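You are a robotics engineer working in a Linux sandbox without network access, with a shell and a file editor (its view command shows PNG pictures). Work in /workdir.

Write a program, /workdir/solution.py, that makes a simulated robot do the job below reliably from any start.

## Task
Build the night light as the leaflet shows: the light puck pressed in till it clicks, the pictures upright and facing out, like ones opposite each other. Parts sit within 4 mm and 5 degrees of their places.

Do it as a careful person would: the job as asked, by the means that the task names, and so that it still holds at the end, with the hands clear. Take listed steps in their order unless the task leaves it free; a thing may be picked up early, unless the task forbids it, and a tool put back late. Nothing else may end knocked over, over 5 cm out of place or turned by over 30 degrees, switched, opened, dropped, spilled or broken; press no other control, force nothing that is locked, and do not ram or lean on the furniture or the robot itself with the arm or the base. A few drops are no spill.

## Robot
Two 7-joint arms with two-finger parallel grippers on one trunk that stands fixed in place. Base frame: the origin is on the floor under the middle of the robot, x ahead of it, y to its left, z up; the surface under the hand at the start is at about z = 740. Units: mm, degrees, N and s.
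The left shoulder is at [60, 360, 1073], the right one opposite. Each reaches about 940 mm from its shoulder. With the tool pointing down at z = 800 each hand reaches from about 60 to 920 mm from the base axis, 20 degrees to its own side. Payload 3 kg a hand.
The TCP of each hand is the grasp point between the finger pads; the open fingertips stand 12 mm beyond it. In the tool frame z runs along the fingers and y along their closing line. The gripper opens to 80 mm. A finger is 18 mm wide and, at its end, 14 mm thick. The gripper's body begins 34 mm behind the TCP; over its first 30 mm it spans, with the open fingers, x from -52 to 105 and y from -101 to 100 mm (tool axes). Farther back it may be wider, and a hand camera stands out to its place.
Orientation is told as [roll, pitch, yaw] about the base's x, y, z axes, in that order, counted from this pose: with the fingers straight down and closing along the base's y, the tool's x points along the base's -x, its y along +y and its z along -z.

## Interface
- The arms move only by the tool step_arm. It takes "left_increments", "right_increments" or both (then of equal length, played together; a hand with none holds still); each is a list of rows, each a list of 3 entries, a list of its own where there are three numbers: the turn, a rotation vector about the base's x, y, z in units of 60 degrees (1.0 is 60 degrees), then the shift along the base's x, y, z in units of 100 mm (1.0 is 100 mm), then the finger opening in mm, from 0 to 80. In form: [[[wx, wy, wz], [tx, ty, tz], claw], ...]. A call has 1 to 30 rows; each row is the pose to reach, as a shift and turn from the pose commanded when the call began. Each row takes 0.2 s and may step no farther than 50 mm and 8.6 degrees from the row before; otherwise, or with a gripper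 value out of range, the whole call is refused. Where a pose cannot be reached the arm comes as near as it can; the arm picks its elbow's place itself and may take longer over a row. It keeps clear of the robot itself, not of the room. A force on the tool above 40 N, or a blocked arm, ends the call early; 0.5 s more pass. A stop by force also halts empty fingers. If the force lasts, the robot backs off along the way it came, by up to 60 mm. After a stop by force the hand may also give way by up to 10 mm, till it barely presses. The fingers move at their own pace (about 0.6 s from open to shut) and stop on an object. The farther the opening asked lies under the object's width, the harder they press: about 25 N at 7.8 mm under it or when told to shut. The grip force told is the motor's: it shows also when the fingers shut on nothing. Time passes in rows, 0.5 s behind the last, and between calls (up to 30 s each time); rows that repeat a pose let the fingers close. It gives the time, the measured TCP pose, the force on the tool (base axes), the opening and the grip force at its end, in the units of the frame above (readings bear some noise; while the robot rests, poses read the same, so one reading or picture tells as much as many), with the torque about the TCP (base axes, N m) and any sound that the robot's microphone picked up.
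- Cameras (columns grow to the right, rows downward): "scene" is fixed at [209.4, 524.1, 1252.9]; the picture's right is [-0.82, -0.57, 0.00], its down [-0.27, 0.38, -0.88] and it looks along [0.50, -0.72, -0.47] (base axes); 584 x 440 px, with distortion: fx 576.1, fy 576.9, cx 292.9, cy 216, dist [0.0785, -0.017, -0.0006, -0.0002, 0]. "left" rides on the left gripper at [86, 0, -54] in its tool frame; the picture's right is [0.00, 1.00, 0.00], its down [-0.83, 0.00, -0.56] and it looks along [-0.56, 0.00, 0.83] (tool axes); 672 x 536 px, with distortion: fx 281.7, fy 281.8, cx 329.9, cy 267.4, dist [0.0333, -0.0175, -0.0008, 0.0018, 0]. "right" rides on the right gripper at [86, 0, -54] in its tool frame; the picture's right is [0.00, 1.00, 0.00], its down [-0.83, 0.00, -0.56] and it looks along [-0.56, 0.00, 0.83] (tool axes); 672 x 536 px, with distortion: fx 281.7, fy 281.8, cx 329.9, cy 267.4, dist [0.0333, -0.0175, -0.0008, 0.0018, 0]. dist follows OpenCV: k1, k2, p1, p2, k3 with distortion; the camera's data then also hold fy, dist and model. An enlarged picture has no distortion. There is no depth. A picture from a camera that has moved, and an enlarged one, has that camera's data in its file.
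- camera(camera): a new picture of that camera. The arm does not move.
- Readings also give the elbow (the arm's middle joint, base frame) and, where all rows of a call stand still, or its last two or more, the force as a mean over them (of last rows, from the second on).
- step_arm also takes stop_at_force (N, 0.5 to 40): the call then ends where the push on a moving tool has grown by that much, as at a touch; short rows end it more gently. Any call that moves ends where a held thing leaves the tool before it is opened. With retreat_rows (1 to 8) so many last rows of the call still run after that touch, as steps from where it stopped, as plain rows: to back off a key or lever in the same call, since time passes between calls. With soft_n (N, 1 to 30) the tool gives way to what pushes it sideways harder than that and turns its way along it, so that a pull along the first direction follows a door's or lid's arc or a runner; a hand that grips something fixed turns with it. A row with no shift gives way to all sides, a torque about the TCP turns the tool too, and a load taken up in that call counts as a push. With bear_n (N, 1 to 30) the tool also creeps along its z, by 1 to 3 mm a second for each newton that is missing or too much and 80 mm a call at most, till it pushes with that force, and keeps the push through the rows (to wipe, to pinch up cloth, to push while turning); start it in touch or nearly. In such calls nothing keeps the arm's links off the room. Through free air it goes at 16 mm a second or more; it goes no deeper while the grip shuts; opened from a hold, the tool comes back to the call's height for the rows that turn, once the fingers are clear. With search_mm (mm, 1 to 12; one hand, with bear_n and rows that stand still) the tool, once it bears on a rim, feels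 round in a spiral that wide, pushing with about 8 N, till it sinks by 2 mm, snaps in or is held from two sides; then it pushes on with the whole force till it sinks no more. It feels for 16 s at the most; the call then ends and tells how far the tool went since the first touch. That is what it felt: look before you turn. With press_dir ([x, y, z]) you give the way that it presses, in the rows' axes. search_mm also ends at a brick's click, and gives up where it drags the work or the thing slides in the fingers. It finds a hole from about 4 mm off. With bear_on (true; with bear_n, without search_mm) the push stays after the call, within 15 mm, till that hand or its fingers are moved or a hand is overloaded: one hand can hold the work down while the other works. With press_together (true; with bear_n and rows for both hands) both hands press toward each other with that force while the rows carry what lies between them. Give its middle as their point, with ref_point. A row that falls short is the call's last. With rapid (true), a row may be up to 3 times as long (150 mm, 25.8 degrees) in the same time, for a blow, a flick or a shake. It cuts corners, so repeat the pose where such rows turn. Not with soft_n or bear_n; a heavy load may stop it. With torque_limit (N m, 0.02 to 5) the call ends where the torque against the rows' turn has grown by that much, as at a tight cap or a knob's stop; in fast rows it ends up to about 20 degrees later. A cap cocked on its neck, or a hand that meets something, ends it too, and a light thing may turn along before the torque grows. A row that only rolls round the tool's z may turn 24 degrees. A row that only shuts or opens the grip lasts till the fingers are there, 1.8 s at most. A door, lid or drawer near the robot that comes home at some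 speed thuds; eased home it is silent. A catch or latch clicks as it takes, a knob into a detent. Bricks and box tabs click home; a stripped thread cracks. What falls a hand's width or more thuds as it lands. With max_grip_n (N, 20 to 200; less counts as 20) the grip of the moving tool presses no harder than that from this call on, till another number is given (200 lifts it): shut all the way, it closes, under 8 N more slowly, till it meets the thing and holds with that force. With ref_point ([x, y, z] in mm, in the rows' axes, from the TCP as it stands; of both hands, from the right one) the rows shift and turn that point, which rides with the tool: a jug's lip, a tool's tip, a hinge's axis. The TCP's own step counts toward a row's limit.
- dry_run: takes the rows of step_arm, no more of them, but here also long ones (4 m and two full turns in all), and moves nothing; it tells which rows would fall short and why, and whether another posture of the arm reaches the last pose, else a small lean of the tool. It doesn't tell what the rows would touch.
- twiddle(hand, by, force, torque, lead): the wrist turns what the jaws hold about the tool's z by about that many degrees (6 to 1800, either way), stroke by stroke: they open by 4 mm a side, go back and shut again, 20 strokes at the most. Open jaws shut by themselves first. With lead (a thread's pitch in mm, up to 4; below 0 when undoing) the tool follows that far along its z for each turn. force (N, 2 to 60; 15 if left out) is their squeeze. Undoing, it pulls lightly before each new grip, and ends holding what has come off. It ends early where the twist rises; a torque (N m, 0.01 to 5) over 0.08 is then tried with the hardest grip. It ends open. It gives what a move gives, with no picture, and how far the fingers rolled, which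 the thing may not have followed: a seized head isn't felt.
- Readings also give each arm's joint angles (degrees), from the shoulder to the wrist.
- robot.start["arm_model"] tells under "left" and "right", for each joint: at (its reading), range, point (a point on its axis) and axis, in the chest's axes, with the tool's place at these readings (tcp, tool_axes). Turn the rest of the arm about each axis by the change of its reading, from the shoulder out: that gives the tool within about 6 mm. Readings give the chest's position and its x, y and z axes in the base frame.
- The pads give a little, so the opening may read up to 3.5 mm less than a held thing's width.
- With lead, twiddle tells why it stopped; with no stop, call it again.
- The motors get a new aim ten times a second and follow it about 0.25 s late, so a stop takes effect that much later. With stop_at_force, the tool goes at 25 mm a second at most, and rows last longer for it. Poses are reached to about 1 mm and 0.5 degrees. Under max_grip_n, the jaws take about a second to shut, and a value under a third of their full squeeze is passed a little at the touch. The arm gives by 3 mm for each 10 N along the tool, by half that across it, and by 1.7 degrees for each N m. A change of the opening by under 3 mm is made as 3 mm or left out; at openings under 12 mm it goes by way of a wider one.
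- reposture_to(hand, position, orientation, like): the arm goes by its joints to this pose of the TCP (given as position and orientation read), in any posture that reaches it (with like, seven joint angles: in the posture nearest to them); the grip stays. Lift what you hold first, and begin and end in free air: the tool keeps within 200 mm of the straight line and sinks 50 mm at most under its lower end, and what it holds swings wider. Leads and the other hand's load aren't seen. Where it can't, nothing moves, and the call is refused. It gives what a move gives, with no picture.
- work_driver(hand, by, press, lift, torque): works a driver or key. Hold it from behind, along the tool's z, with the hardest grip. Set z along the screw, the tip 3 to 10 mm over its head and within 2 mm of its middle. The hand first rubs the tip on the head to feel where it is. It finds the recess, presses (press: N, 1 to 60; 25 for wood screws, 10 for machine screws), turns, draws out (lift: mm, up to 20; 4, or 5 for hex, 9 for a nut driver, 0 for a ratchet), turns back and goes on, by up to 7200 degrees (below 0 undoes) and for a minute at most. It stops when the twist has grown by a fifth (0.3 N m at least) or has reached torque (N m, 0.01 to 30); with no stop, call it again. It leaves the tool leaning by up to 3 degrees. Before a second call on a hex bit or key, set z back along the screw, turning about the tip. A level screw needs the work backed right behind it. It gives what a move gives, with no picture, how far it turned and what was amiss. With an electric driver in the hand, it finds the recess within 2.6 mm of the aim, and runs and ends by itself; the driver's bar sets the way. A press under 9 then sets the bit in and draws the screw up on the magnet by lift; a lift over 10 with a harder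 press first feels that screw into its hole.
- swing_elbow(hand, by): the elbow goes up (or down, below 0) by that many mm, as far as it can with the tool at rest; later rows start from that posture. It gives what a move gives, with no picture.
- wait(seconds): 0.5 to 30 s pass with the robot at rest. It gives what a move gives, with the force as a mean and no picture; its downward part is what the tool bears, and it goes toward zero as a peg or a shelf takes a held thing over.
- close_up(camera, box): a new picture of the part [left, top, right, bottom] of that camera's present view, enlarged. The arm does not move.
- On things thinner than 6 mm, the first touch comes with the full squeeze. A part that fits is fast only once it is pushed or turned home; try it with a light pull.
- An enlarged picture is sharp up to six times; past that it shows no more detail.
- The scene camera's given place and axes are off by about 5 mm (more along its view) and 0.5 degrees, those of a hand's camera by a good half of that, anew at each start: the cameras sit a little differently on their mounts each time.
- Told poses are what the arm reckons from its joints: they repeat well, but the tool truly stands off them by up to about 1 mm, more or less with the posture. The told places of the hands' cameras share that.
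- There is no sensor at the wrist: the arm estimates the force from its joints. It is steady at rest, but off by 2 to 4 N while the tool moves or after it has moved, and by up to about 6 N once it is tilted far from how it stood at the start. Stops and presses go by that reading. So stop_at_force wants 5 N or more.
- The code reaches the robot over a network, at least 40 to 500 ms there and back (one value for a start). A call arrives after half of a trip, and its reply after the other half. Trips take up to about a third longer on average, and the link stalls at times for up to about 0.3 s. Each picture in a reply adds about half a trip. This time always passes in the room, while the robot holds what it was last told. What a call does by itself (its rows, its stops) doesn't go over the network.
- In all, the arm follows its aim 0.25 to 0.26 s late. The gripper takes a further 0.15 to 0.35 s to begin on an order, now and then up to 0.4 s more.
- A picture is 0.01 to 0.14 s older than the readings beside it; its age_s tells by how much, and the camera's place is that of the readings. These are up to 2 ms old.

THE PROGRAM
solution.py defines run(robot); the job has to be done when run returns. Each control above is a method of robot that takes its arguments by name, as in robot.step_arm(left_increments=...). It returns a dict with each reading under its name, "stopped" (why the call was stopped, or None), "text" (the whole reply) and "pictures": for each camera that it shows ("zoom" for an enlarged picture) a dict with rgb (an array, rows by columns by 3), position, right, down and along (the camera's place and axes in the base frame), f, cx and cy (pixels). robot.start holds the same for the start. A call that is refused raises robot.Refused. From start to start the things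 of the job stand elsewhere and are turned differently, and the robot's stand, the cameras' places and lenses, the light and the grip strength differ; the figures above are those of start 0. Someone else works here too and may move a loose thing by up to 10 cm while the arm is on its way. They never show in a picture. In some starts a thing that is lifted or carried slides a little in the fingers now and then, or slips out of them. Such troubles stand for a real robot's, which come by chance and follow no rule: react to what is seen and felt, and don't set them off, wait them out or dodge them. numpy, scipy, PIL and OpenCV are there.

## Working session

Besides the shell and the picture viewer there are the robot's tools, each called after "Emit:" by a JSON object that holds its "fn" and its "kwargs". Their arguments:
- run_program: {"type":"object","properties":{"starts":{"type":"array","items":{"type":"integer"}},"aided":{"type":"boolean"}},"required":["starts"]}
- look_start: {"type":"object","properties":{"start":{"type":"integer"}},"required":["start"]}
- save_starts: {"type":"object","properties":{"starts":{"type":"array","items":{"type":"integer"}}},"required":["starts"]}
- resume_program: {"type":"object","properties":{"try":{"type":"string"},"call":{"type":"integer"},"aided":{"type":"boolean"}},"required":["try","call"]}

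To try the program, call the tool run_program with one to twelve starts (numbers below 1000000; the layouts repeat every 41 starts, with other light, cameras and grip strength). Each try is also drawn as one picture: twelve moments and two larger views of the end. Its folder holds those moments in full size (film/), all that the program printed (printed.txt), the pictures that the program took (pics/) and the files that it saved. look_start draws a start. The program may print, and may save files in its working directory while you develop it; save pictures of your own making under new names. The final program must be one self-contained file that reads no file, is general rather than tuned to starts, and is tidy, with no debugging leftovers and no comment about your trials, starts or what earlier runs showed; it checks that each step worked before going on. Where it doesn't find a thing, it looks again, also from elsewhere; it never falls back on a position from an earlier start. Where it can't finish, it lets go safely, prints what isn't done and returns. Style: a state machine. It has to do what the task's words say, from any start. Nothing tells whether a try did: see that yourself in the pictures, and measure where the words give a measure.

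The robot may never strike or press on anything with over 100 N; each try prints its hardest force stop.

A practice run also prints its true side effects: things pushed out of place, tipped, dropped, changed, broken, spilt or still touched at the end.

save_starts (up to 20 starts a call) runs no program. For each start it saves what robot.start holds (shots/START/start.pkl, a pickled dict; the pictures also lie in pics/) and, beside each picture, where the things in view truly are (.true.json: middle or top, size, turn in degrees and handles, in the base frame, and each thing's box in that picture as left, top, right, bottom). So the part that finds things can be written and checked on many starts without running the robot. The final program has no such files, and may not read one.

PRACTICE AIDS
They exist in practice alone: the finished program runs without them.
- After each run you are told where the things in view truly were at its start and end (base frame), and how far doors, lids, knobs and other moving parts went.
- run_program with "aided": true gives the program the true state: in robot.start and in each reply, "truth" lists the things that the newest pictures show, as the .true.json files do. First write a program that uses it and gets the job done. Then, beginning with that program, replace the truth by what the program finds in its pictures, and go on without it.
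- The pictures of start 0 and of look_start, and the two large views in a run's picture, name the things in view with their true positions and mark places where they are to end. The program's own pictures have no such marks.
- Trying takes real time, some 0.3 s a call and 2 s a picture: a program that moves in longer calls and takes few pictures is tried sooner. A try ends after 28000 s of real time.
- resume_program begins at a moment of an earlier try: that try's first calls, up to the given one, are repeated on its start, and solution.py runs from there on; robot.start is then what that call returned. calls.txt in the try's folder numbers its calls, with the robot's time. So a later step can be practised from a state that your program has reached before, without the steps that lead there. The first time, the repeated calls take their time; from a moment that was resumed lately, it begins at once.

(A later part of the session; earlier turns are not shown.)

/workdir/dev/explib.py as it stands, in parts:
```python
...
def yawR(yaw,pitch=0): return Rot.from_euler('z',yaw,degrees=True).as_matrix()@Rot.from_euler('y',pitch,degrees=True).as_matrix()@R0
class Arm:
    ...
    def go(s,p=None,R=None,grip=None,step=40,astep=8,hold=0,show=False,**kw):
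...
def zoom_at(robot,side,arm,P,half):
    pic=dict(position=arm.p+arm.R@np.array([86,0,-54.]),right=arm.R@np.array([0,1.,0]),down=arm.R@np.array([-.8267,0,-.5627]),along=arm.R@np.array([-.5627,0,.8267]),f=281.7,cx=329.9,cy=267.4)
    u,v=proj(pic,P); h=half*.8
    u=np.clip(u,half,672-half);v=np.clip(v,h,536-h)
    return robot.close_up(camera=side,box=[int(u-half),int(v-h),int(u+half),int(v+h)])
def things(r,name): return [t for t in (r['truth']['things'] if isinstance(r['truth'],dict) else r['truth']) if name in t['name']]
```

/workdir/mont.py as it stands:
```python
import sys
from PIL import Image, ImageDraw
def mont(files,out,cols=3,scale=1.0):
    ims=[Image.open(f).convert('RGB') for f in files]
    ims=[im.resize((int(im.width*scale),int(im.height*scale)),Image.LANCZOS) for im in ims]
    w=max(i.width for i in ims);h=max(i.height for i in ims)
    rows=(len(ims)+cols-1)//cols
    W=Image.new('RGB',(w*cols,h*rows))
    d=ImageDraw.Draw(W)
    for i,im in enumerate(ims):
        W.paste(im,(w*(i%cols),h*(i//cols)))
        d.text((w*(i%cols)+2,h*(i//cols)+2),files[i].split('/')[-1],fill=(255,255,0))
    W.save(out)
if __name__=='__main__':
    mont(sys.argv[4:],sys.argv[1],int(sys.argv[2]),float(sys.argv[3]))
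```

View /workdir/pics/m.png

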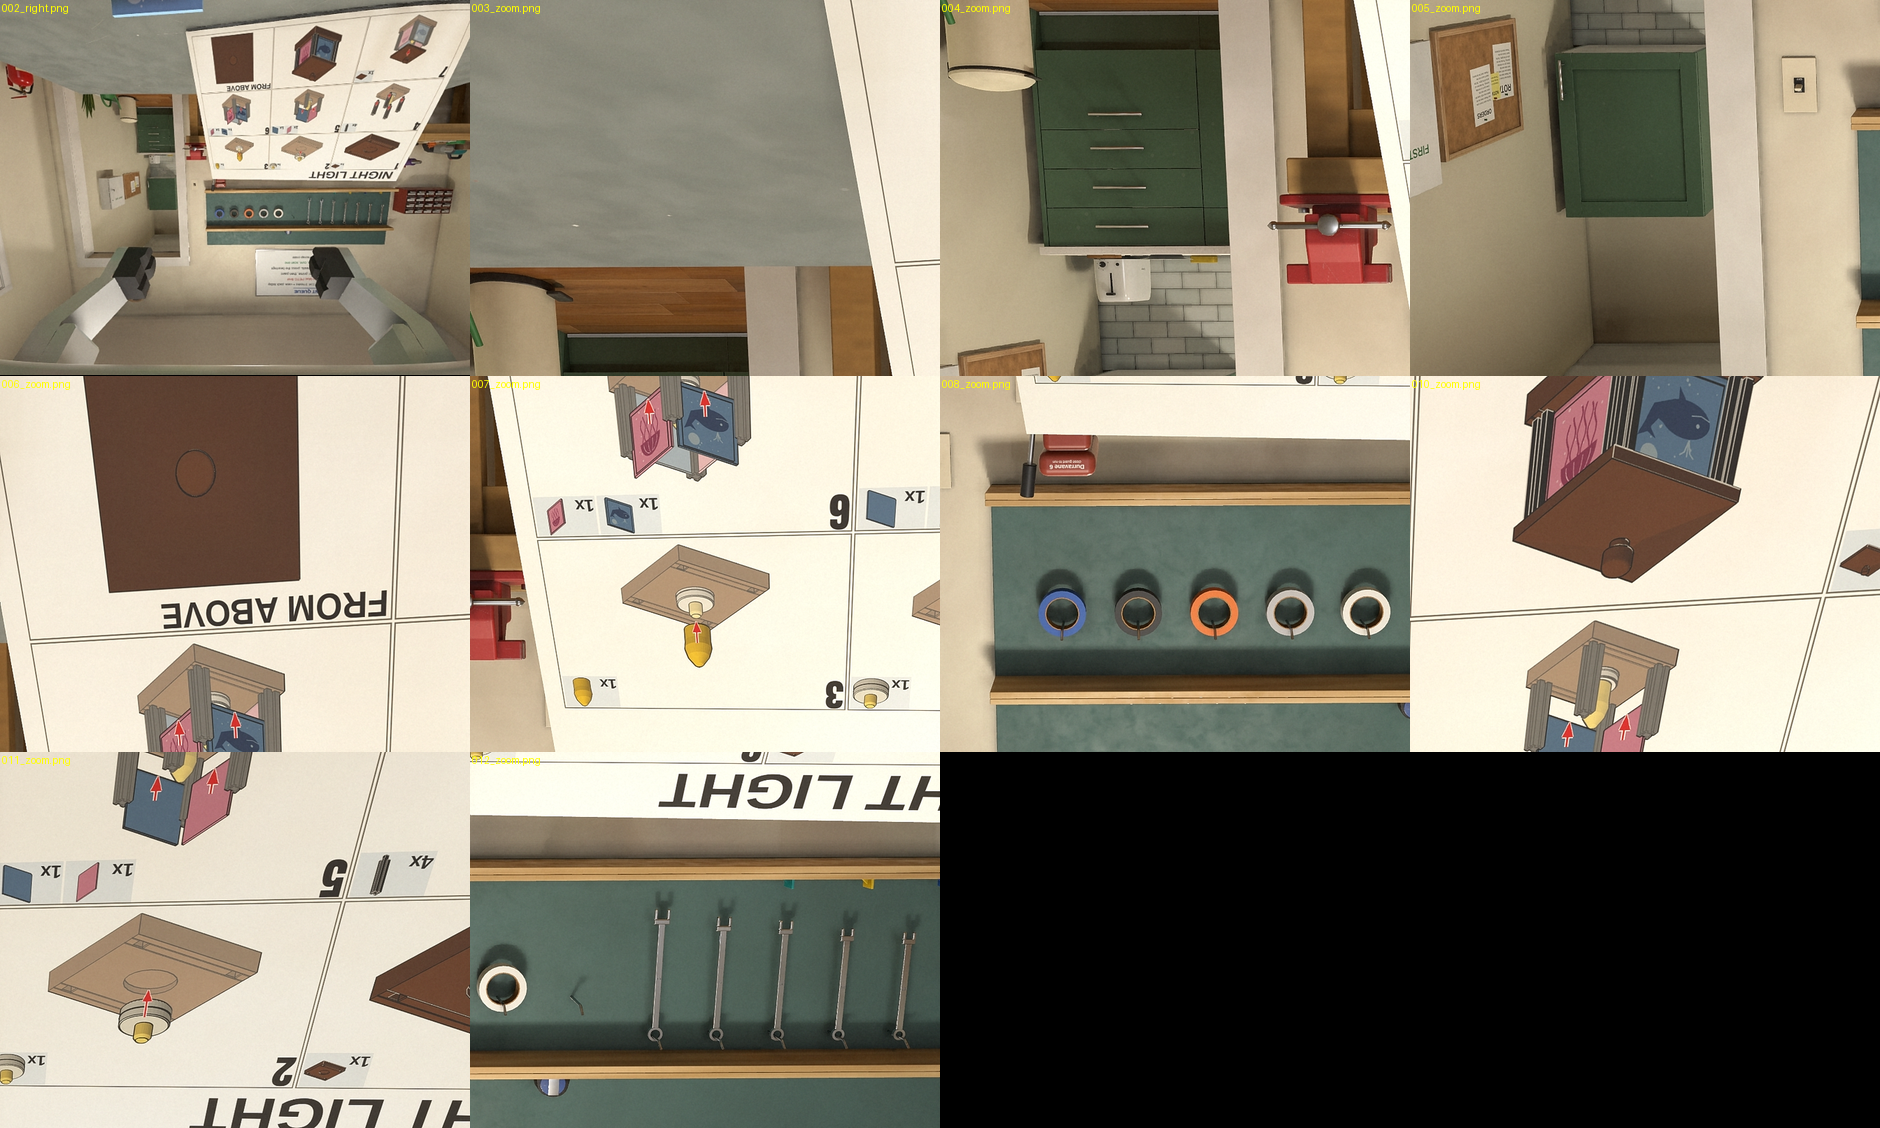

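View /workdir/pics/m2.png

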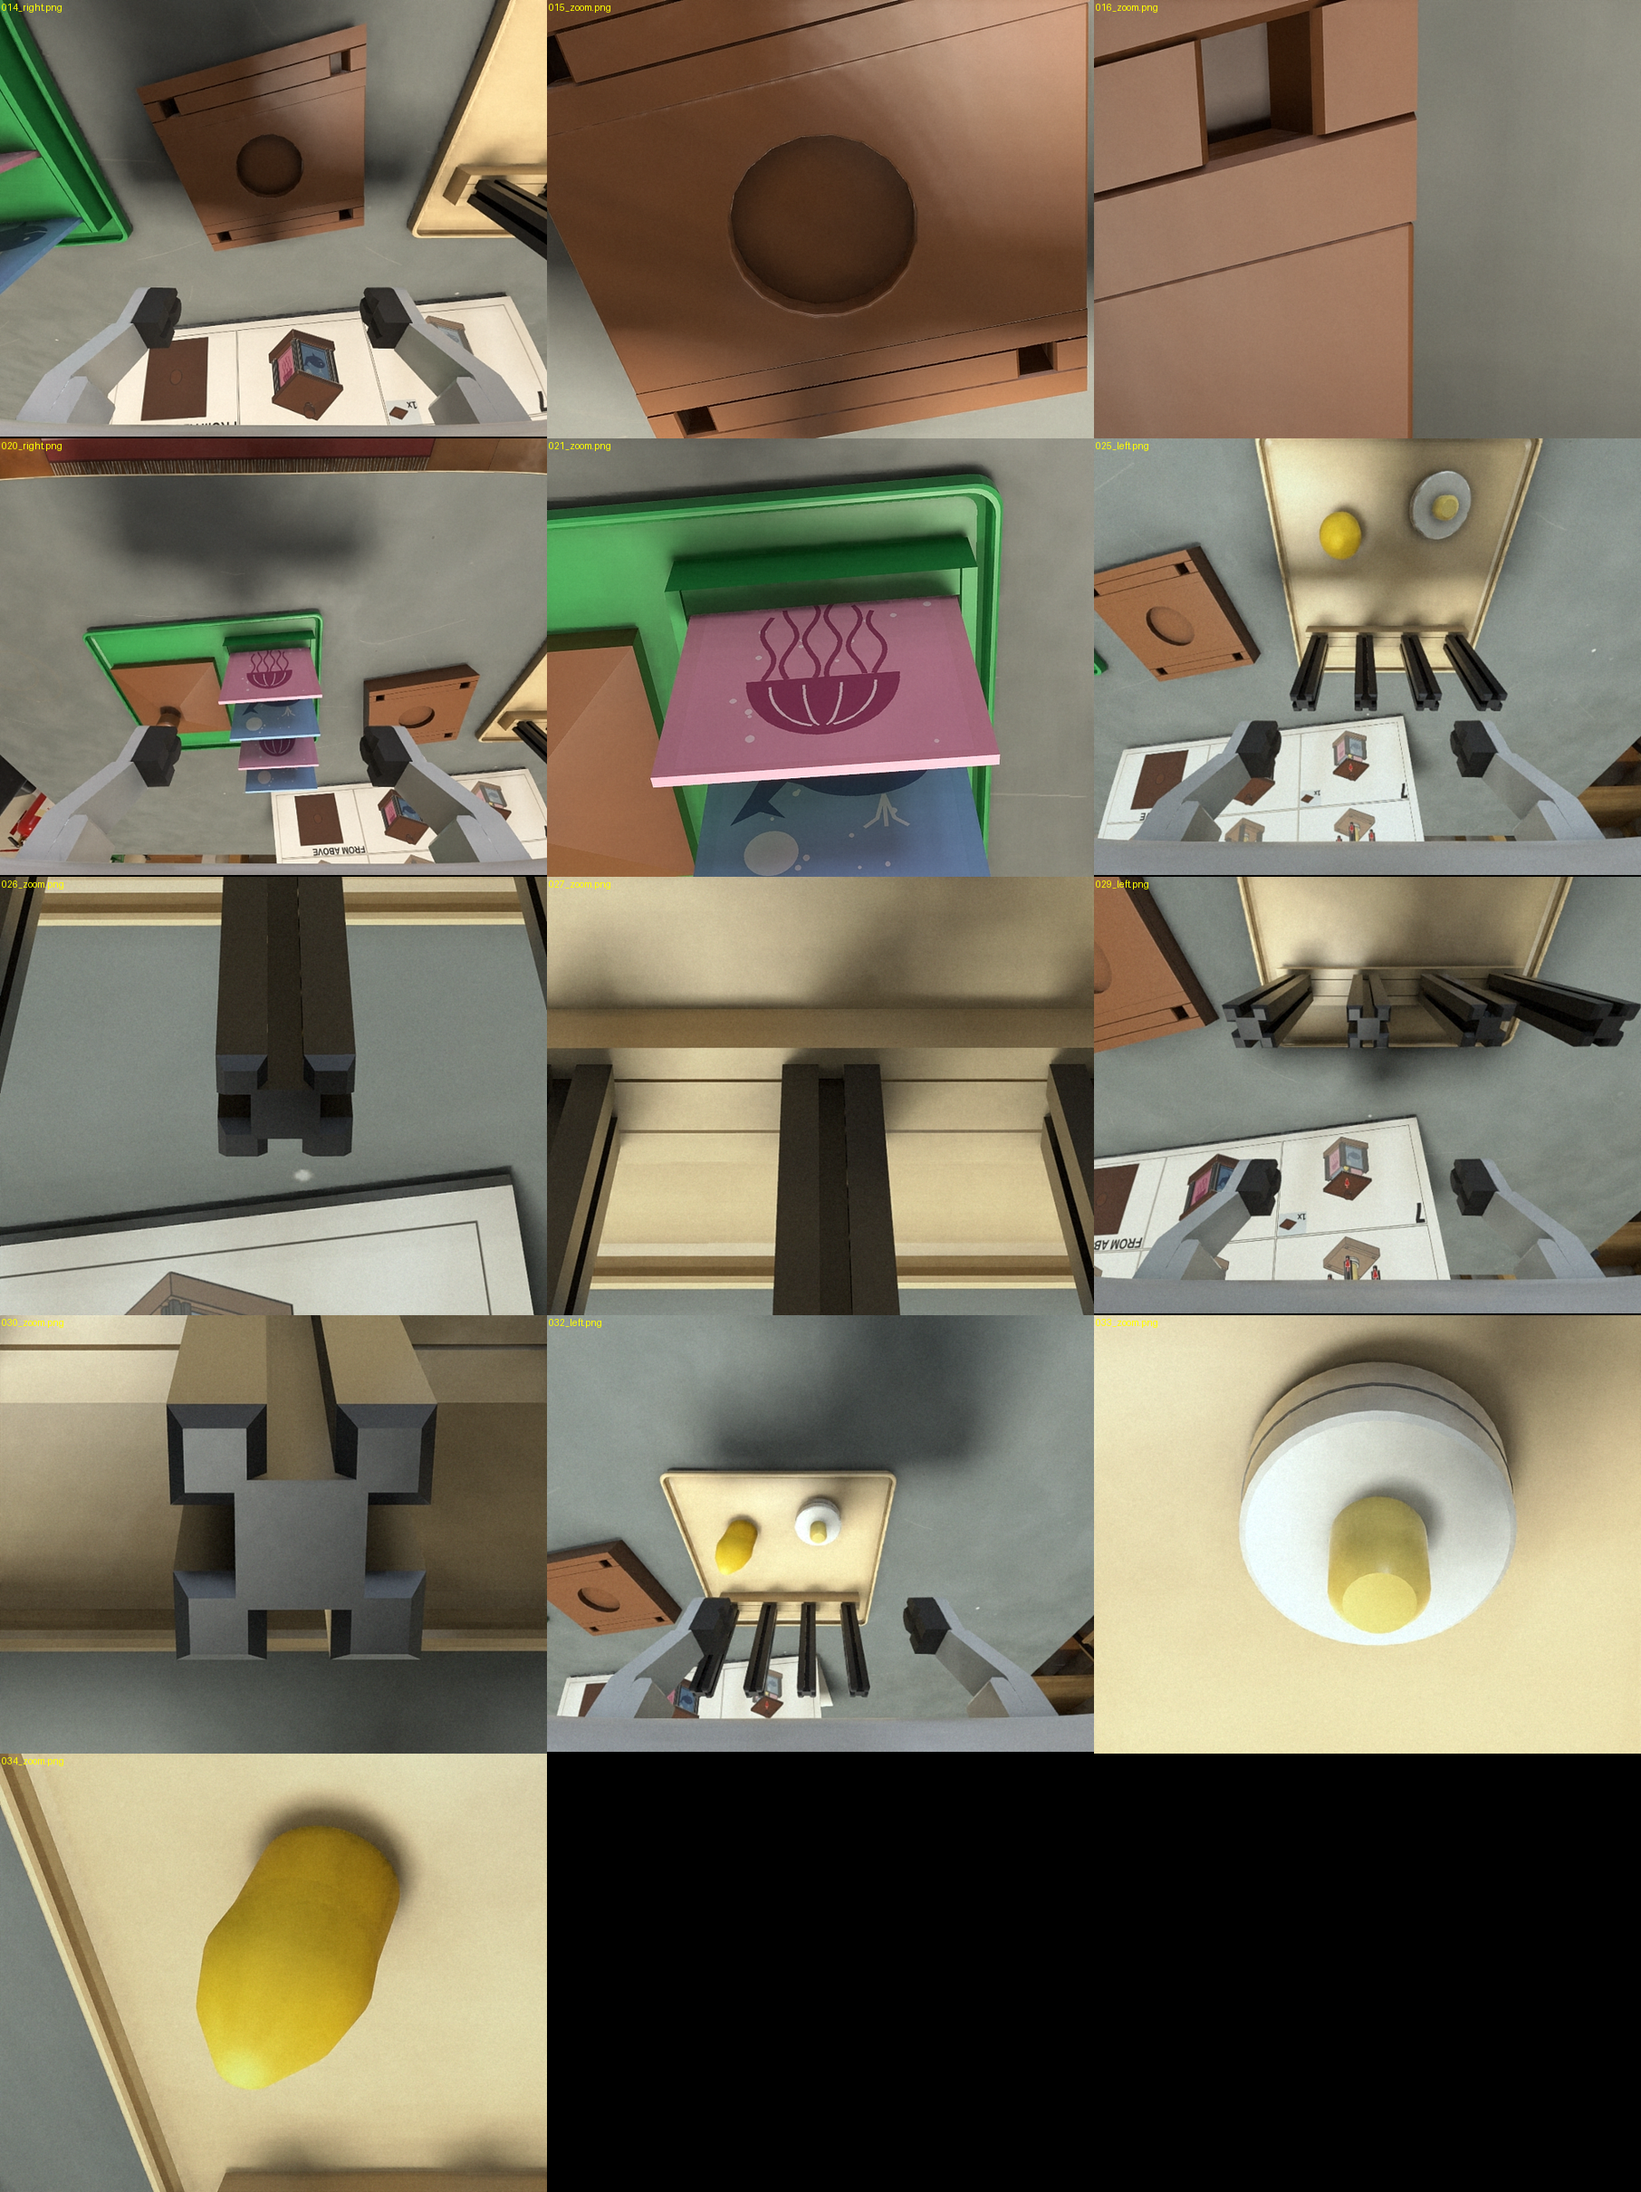

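```bash
cd /workdir; cat > dev/e2.py <<'EOF'
def run(robot):
    L=Arm(robot,'left');R=Arm(robot,'right')
    L.go([560,220,960],yawR(0))
    R.go([560,-150,1040],yawR(0))
    R.go([560,-120,1040],yawR(90,-50))
    robot.camera(camera='right')
    zoom_at(robot,'right',R,L.p+[0,0,70],120)
    zoom_at(robot,'right',R,L.p+[0,0,20],56)
    L.go([560,220,960],yawR(90))
    robot.camera(camera='right')
    zoom_at(robot,'right',R,L.p+[0,0,70],120)
    zoom_at(robot,'right',R,L.p+[0,0,20],56)
    L.go(grip=20,hold=3)
    zoom_at(robot,'right',R,L.p+[0,0,20],56)
    robot.camera(camera='left')
    zoom_at(robot,'left',L,L.p,56)
    L.go(grip=0,hold=3)
    zoom_at(robot,'right',R,L.p+[0,0,20],56)
    robot.camera(camera='left')
    zoom_at(robot,'left',L,L.p,56)
    for side,A in (('left',L),('right',R)):
      for x in (700,800,860,900):
        for z in (850,950):
          for y in (-150,50):
            for yaw in (-170,-90,0,90,170):
                d=(np.array([x,y,z])-A.cp)/100
                if side=='left' and x>=860 and y==-150 and z==850 and yaw in(0,90):
                    w=Rot.from_matrix(yawR(yaw)@A.cR.T).as_rotvec(degrees=True)/60
                    r=robot.dry_run(**{side+'_increments':[[list(w),list(d),40]]}); print(x,y,z,yaw,r)
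EOF
cat dev/explib.py dev/e2.py > solution.py
```

```text
(no output)
```

Emit:
{"fn": "run_program", "kwargs": {"starts": [6]}}

```text
start 6: the program ran to its end; ended at 19 s after 22 calls; force stops 0; side effects: none; picture: runs/005_start6/film.png
truly, at the start (base frame, mm): lamp base middle [669.0, 76.0, 750.0], turned -78.0 degrees; yellow diffuser middle [591.0, 240.0, 772.0], turned -90.0 degrees; lamp post middle [686.0, 346.0, 794.0], turned -90.0 degrees; lamp post middle [686.0, 302.0, 794.0], turned -90.0 degrees; lamp post middle [686.0, 258.0, 794.0], turned -90.0 degrees; lamp post middle [686.0, 214.0, 794.0], turned -90.0 degrees; whale panel middle [707.0, -92.0, 785.0], turned -85.0 degrees; jellyfish panel middle [661.0, -96.0, 785.0], turned -85.0 degrees; jellyfish panel middle [570.0, -103.0, 785.0], turned -85.0 degrees; whale panel middle [616.0, -100.0, 785.0], turned -85.0 degrees; lamp roof middle [648.0, -215.0, 768.0], turned -85.0 degrees; light puck middle [574.0, 312.0, 761.0], turned -43.0 degrees; green lamp tray middle [644.0, -163.0, 751.0], turned -85.0 degrees
truly, at the end (base frame, mm): lamp base middle [669.0, 76.0, 750.0], turned -78.0 degrees; yellow diffuser middle [591.0, 240.0, 772.0], turned -90.0 degrees; lamp post middle [686.0, 346.0, 794.0], turned -90.0 degrees; lamp post middle [686.0, 302.0, 794.0], turned -90.0 degrees; lamp post middle [686.0, 258.0, 794.0], turned -90.0 degrees; lamp post middle [686.0, 214.0, 794.0], turned -90.0 degrees; whale panel middle [707.0, -92.0, 785.0], turned -85.0 degrees; jellyfish panel middle [661.0, -96.0, 785.0], turned -85.0 degrees; jellyfish panel middle [570.0, -103.0, 785.0], turned -85.0 degrees; whale panel middle [616.0, -100.0, 785.0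], turned -85.0 degrees; lamp roof middle [648.0, -215.0, 768.0], turned -85.0 degrees; light puck middle [574.0, 312.0, 761.0], turned -43.0 degrees; beige lamp tray middle [631.0, 280.0, 749.0], turned -90.0 degrees; green lamp tray middle [644.0, -163.0, 751.0], turned -85.0 degrees; night light leaflet middle [940.0, 121.0, 873.0], turned -80.0 degrees
left go [560. 220. 960.] -> [560.5 221.3 960.4] [0.0, 0.0, 0.0] F [ 0.9 -1.2  1.6] open 79.9 0.1 q [-20.4, 4.7, 36.0, 131.6, -3.9, 44.6, 18.3] None None 
right go [ 560. -150. 1040.] -> [ 559.9 -150.6 1040.7] [0.0, -0.1, 0.0] F [-1.5 -0.9  0.7] open 79.9 0.0 q [17.3, 0.8, 5.4, 122.2, -0.1, 56.9, 22.8] None None 
right go [ 560. -120. 1040.] -> [ 560.  -120.  1040.7] [-0.3, -50.1, 89.9] F [-0.9 -2.4  0.2] open 79.9 0.0 q [19.0, 0.8, -4.7, 129.3, 63.8, 55.8, -116.8] None None 
left go [560. 220. 960.] -> [560.7 219.7 960.4] [0.0, -0.2, 89.8] F [ 0.7 -0.8 -1.6] open 79.9 0.0 q [-14.0, 4.4, 29.8, 131.5, -3.4, 44.7, 108.0] None None 
left go [560. 220. 960.] -> [560.7 219.8 960.3] [0.0, -0.2, 89.8] F [ 0.6 -0.8 -1.8] open 20.1 0.1 q [-14.1, 4.4, 29.8, 131.5, -3.4, 44.7, 107.9] None None 
left go [560. 220. 960.] -> [560.7 219.8 960.3] [0.0, -0.2, 89.8] F [ 0.6 -0.8 -1.7] open 0.0 30.8 q [-14.1, 4.4, 29.8, 131.5, -3.4, 44.7, 107.9] None None 
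860 -150 850 0 {'stopped': None, 'text': 'left hand would fall short: row 1 (row 1: the arm is stretched; short by 155.0 mm and 29.0 degrees; no clear posture reaches the last pose from here)', 'left hand would fall short': 'row 1 (row 1: the arm is stretched; short by 155.0 mm and 29.0 degrees; no clear posture reaches the last pose from here)', 'pictures': {}}
860 -150 850 90 {'stopped': None, 'text': 'left hand would fall short: row 1 (row 1: joint 7 at its end (1 is at the shoulder); short by 155.0 mm and 0.0 degrees; no clear posture reaches the last pose from here)', 'left hand would fall short': 'row 1 (row 1: joint 7 at its end (1 is at the shoulder); short by 155.0 mm and 0.0 degrees; no clear posture reaches the last pose from here)', 'pictures': {}}
900 -150 850 0 {'stopped': None, 'text': 'left hand would fall short: row 1 (row 1: the arm is stretched; short by 190.0 mm and 34.0 degrees; no clear posture reaches the last pose from here)', 'left hand would fall short': 'row 1 (row 1: the arm is stretched; short by 190.0 mm and 34.0 degrees; no clear posture reaches the last pose from here)', 'pictures': {}}
900 -150 850 90 {'stopped': None, 'text': 'left hand would fall short: row 1 (row 1: joint 7 at its end (1 is at the shoulder); short by 189.0 mm and 0.0 degrees; no clear posture reaches the last pose from here)', 'left hand would fall short': 'row 1 (row 1: joint 7 at its end (1 is at the shoulder); short by 189.0 mm and 0.0 degrees; no clear posture reaches the last pose from here)', 'pictures': {}}
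```

```bash
cd /workdir; python3 mont.py pics/m.png 3 .9 $(ls runs/005_start6/pics/*.png | sed -n 4,20p)
```

```text
(no output)
```

View /workdir/pics/m.png

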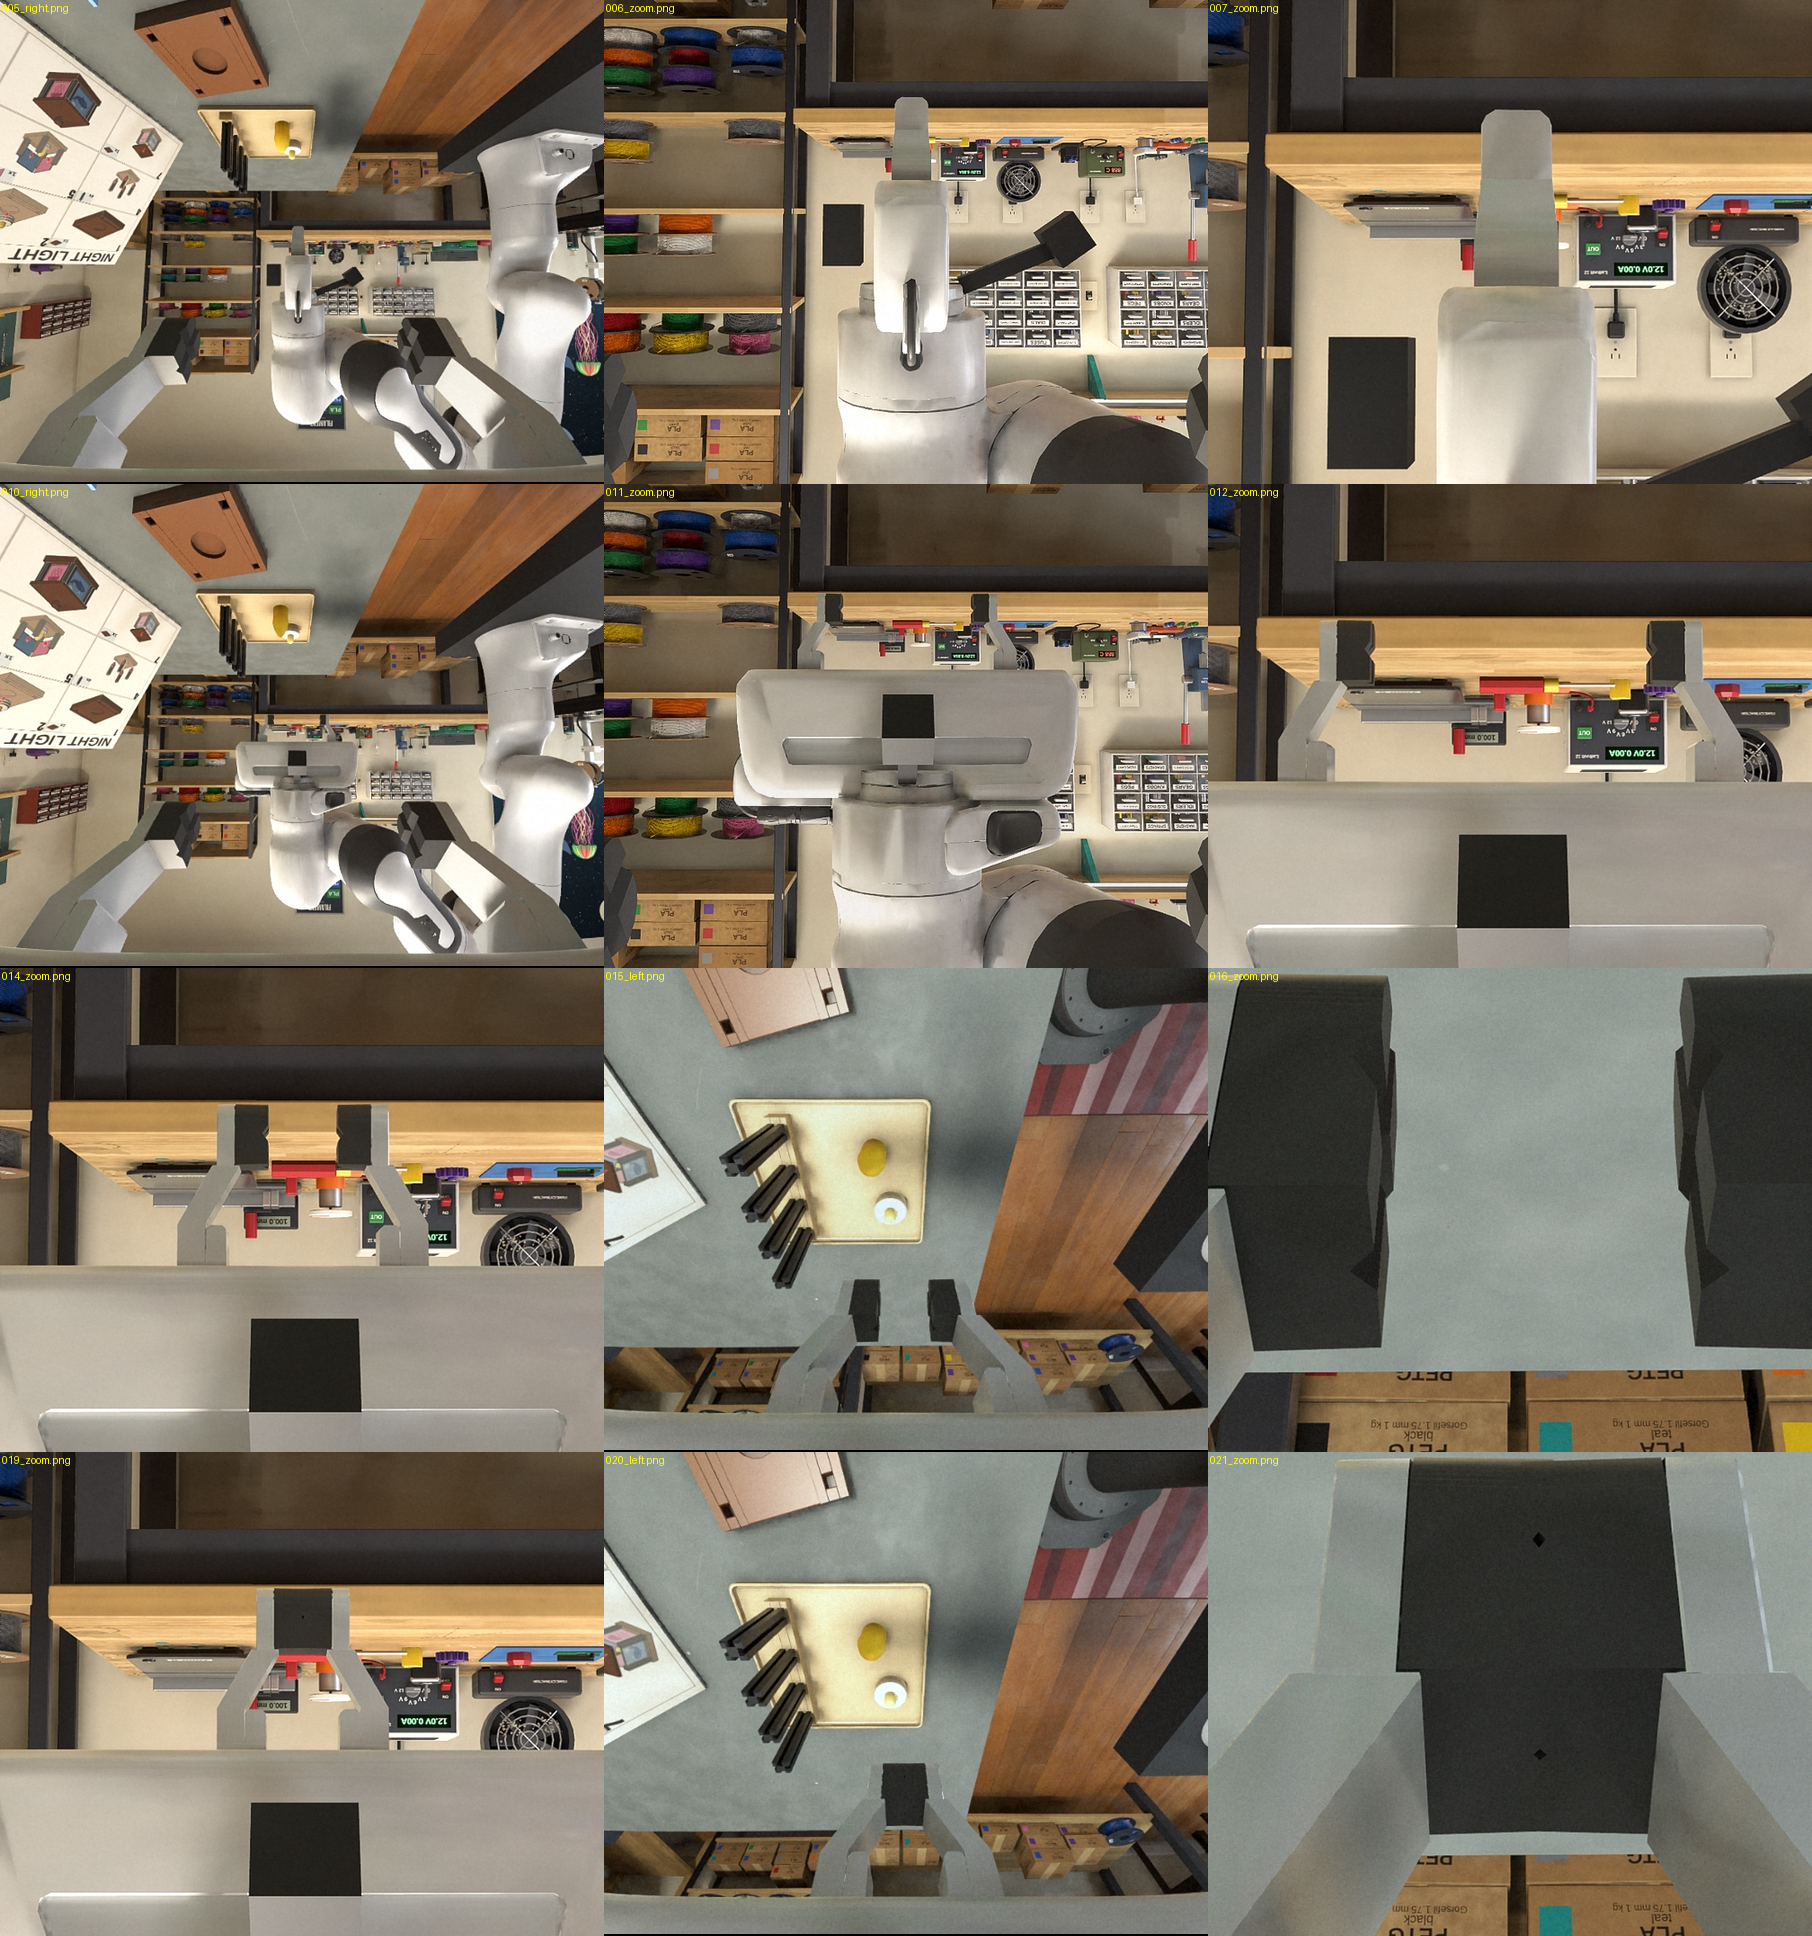

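```bash
cd /workdir; cat > dev/e3.py <<'EOF'
def run(robot):
    L=Arm(robot,'left');R=Arm(robot,'right')
    tb=things(robot.start,'base')[0]
    base=np.array(tb['centre']); yb=(tb['yaw']+45)%90-45
    posts=sorted([t['centre'] for t in things(robot.start,'post')],key=lambda c:c[1])
    puck=np.array(things(robot.start,'puck')[0]['centre'])
    dif=np.array(things(robot.start,'diffuser')[0]['centre'])
    roof=np.array(things(robot.start,'roof')[0]['centre'])
    yr=things(robot.start,'roof')[0]['yaw']+90
    yp=things(robot.start,'post')[0]['yaw']+90
    L.go([560,300,1000])
    # recess depth
    R.go([base[0],base[1],900],yawR(yb),grip=0)
    R.go([base[0],base[1],785])
    R.go([base[0],base[1],755],step=2,stop_at_force=6)
    R.go([base[0],base[1],800])
    side=yawR(yb)@np.array([0,1.,0])
    g=base-side*37; 
    R.go([g[0],g[1],800],grip=50,hold=2)
    R.go([g[0],g[1],767],step=5,stop_at_force=8)
    R.go(grip=0,hold=4,max_grip_n=30,show=True)
    R.go([540,-40-37,767],yawR(0),step=15,astep=3)
    R.go(grip=50,hold=2)
    R.go(R.cp+[0,0,130])
    print(things(robot.camera(camera='right'),'base'))
    R.go([520,-200,1000])
    def show(A,B,sideB,yaw):
        robot.camera(camera=sideB)
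        zoom_at(robot,sideB,B,A.p+A.R[:,2]*45,56)
    R.go([520,-80,1000],yawR(90,-60))
    # post
    L.go([posts[1][0],posts[1][1],900],yawR(yp),grip=30)
    L.go([posts[1][0],posts[1][1],835],step=20)
    L.go(grip=0,hold=4,max_grip_n=40)
    L.go(L.cp+[0,0,40],step=10)
    robot.camera(camera='left'); zoom_at(robot,'left',L,L.p+[0,0,-70],56);zoom_at(robot,'left',L,L.p+[0,0,-10],70)
    L.go(L.cp+[0,0,100])
    L.go([520,90,1080],yawR(0))
    robot.camera(camera='right'); zoom_at(robot,'right',R,L.p+[0,0,-70],56)
    L.go([posts[1][0],posts[1][1],980],yawR(yp))
    L.go([posts[1][0],posts[1][1],855],yawR(yp))
    L.go([posts[1][0],posts[1][1],833],step=2,stop_at_force=8)
    L.go(grip=30,hold=3)
    L.go(L.cp+[0,0,100])
    # diffuser
    L.go([dif[0],dif[1],900],yawR(yp),grip=50)
    L.go([dif[0],dif[1],775],step=15,stop_at_force=8)
    L.go(grip=0,hold=4,max_grip_n=25)
    L.go(L.cp+[0,0,200])
    robot.camera(camera='left'); zoom_at(robot,'left',L,L.p+[0,0,-10],80)
    L.go([520,90,1080],yawR(0))
    robot.camera(camera='right'); zoom_at(robot,'right',R,L.p+[0,0,-10],56)
    L.go([520,90,1080],yawR(-90,-50))
    zoom_at(robot,'right',R,L.p+L.R[:,2]*25,56)
    L.go([dif[0],dif[1],980],yawR(yp))
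    L.go([dif[0],dif[1],790])
    L.go([dif[0],dif[1],772],step=2,stop_at_force=8)
    L.go(grip=50,hold=3)
    L.go(L.cp+[0,0,200])
    # roof
    R.go([roof[0],roof[1],950],yawR(yr+90),grip=40)
    robot.camera(camera='right'); zoom_at(robot,'right',R,roof,100)
    R.go([roof[0],roof[1],787],step=15,stop_at_force=8)
    R.go(grip=0,hold=4,max_grip_n=60)
    R.go(R.cp+[0,0,200])
    robot.camera(camera='right')
    L.go([520,200,1000],yawR(-90,-60),grip=80)
    R.go([520,-60,1080],yawR(90))
    robot.camera(camera='left'); zoom_at(robot,'left',L,R.p+[0,0,-20],90)
    R.go([520,-60,1080],yawR(90,-60))
    robot.camera(camera='left'); zoom_at(robot,'left',L,R.p+R.R[:,2]*30,90)
    R.go([roof[0],roof[1],980],yawR(yr+90))
    R.go([roof[0],roof[1],800])
    R.go([roof[0],roof[1],784],step=2,stop_at_force=8)
    R.go(grip=40,hold=3)
    R.go(R.cp+[0,0,200])
EOF
cat dev/explib.py dev/e3.py > solution.py
```

```text
(no output)
```

Emit:
{"fn": "run_program", "kwargs": {"starts": [1], "aided": true}}

```text
start 1: the program ran to its end; ended at 126 s after 65 calls; force stops 0; side effects: none; picture: runs/006_start1/film.png
truly, at the start (base frame, mm): lamp base middle [741.0, -25.0, 750.0], turned -140.0 degrees; yellow diffuser middle [678.0, 180.0, 772.0], turned 11.0 degrees; lamp post middle [780.0, 293.0, 794.0], turned -93.0 degrees; lamp post middle [778.0, 249.0, 794.0], turned -93.0 degrees; lamp post middle [776.0, 206.0, 794.0], turned -93.0 degrees; lamp post middle [774.0, 162.0, 794.0], turned -93.0 degrees; whale panel middle [826.0, -207.0, 785.0], turned -97.0 degrees; jellyfish panel middle [780.0, -201.0, 785.0], turned -97.0 degrees; jellyfish panel middle [689.0, -190.0, 785.0], turned -97.0 degrees; whale panel middle [735.0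, -196.0, 785.0], turned -97.0 degrees; lamp roof middle [743.0, -316.0, 768.0], turned -97.0 degrees; light puck middle [684.0, 272.0, 761.0], turned -93.0 degrees; beige lamp tray middle [722.0, 230.0, 749.0], turned -93.0 degrees; green lamp tray middle [749.0, -264.0, 751.0], turned -97.0 degrees
truly, at the end (base frame, mm): lamp base middle [540.0, -39.0, 750.0], turned -180.0 degrees; yellow diffuser middle [678.0, 179.0, 772.0], turned 11.0 degrees; lamp post middle [780.0, 293.0, 794.0], turned -93.0 degrees; lamp post middle [778.0, 249.0, 794.0], turned -93.0 degrees; lamp post middle [776.0, 205.0, 794.0], turned -93.0 degrees; lamp post middle [774.0, 161.0, 794.0], turned -93.0 degrees; whale panel middle [704.0, -165.0, 785.0], turned -70.0 degrees; jellyfish panel middle [662.0, -180.0, 785.0], turned -70.0 degrees; jellyfish panel middle [575.0, -213.0, 785.0], turned -70.0 degrees; whale panel middle [618.0, -196.0, 785.0], turned -70.0 degrees; lamp roof middle [681.0, -299.0, 768.0], turned -70.0 degrees; light puck middle [684.0, 271.0, 761.0], turned -93.0 degrees; green lamp tray middle [663.0, -250.0, 751.0], turned -70.0 degrees; beige lamp tray middle [722.0, 230.0, 749.0], turned -93.0 degrees
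.9 22.9 q [30.0, 41.2, -14.4, 104.3, 16.2, 36.4, 2.9] None None 
left go [678. 180. 772.] -> [678.5 179.4 774.9] [-0.1, 0.0, -3.2] F [ 1.7 -1.8  6.9] open 27.9 22.6 q [29.6, 43.1, -13.8, 103.5, 16.5, 35.4, 2.7] None None 
left go [678. 180. 772.] -> [678.5 179.4 774.9] [-0.1, 0.0, -3.2] F [ 2.3 -2.7  0.9] open 49.8 0.0 q [29.6, 43.0, -13.8, 103.5, 16.5, 35.3, 2.7] None None 
left go [678. 180. 972.] -> [677.3 178.8 972.1] [-0.1, 0.0, -3.2] F [ 1.6 -1.4 -0.6] open 49.8 0.1 q [32.6, 23.0, -18.0, 103.5, 8.6, 54.8, 7.7] None None 
right go [ 743. -316.  950.] -> [ 743.4 -316.2  949.8] [0.2, 0.2, 82.9] F [-1.  -1.2  0. ] open 40.2 0.0 q [29.7, 35.0, -31.6, 92.4, 20.4, 58.7, -91.0] None None 
right go [ 743. -316.  787.] -> [ 742.8 -316.   787.3] [0.1, 0.1, 83.0] F [-0.7 -0.4  0.5] open 40.2 0.0 q [25.9, 50.0, -25.7, 92.4, 28.3, 44.3, -95.4] None None 
right go [ 743. -316.  787.] -> [ 742.8 -315.9  786.4] [0.1, 0.1, 82.9] F [-0.7 -0.9  0.4] open 0.0 30.8 q [25.8, 50.1, -25.6, 92.3, 28.3, 44.3, -95.3] None None 
right go [ 743. -316.  987.] -> [ 743.3 -315.3  986.8] [0.1, 0.1, 83.0] F [-0.8 -0.6 -0.4] open 0.0 30.9 q [30.7, 32.6, -33.2, 90.7, 19.3, 62.6, -90.3] None None 
left go [ 520.  200. 1000.] -> [ 519.9  199.5 1000.4] [0.8, -60.1, -90.5] F [ 1.8 -4.7  0.2] open 79.8 0.2 q [12.6, -0.6, -10.8, 139.1, 70.5, 66.6, -134.4] None None 
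right go [ 520.  -60. 1080.] -> [ 520.3  -60.  1079.9] [-0.2, 0.0, 89.9] F [-0.5 -1.2  0.1] open 0.0 31.2 q [56.3, -0.2, -23.1, 117.5, -0.3, 62.5, -56.7] None None 
right go [ 520.  -60. 1080.] -> [ 519.4  -60.  1080.1] [-0.5, -60.0, 90.4] F [ 2.3 -0.8 -3.1] open 0.0 30.4 q [61.5, -6.4, -39.8, 133.6, 73.2, 53.0, -118.1] None None 
right go [ 743. -316.  980.] -> [ 743.1 -316.4  980.7] [0.0, -0.1, 83.2] F [-0.6 -0.3 -0.1] open 0.0 30.9 q [43.2, 40.1, -50.9, 90.2, 33.3, 65.9, -98.2] None None 
right go [ 743. -316.  800.] -> [ 743.  -316.8  800.4] [-0.2, -0.2, 83.1] F [0.1 0.1 0.5] open 0.0 30.8 q [37.4, 54.7, -40.8, 91.7, 43.9, 50.5, -103.5] None None 
right go [ 743. -316.  784.] -> [ 742.7 -316.   784. ] [-0.1, -0.1, 83.2] F [0.8 0.2 1.6] open 0.0 31.3 q [36.6, 56.2, -39.5, 91.1, 44.4, 49.3, -103.7] None None 
right go [ 743. -316.  784.] -> [ 742.7 -316.   784. ] [-0.1, -0.1, 83.2] F [0.8 0.2 1.6] open 39.9 0.1 q [36.6, 56.2, -39.5, 91.1, 44.4, 49.3, -103.7] None None 
right go [ 743. -316.  984.] -> [ 743.  -315.3  983.6] [-0.1, -0.1, 83.2] F [0.5 0.3 0. ] open 39.9 0.1 q [43.7, 39.7, -51.2, 90.3, 33.2, 66.0, -98.1] None None
```

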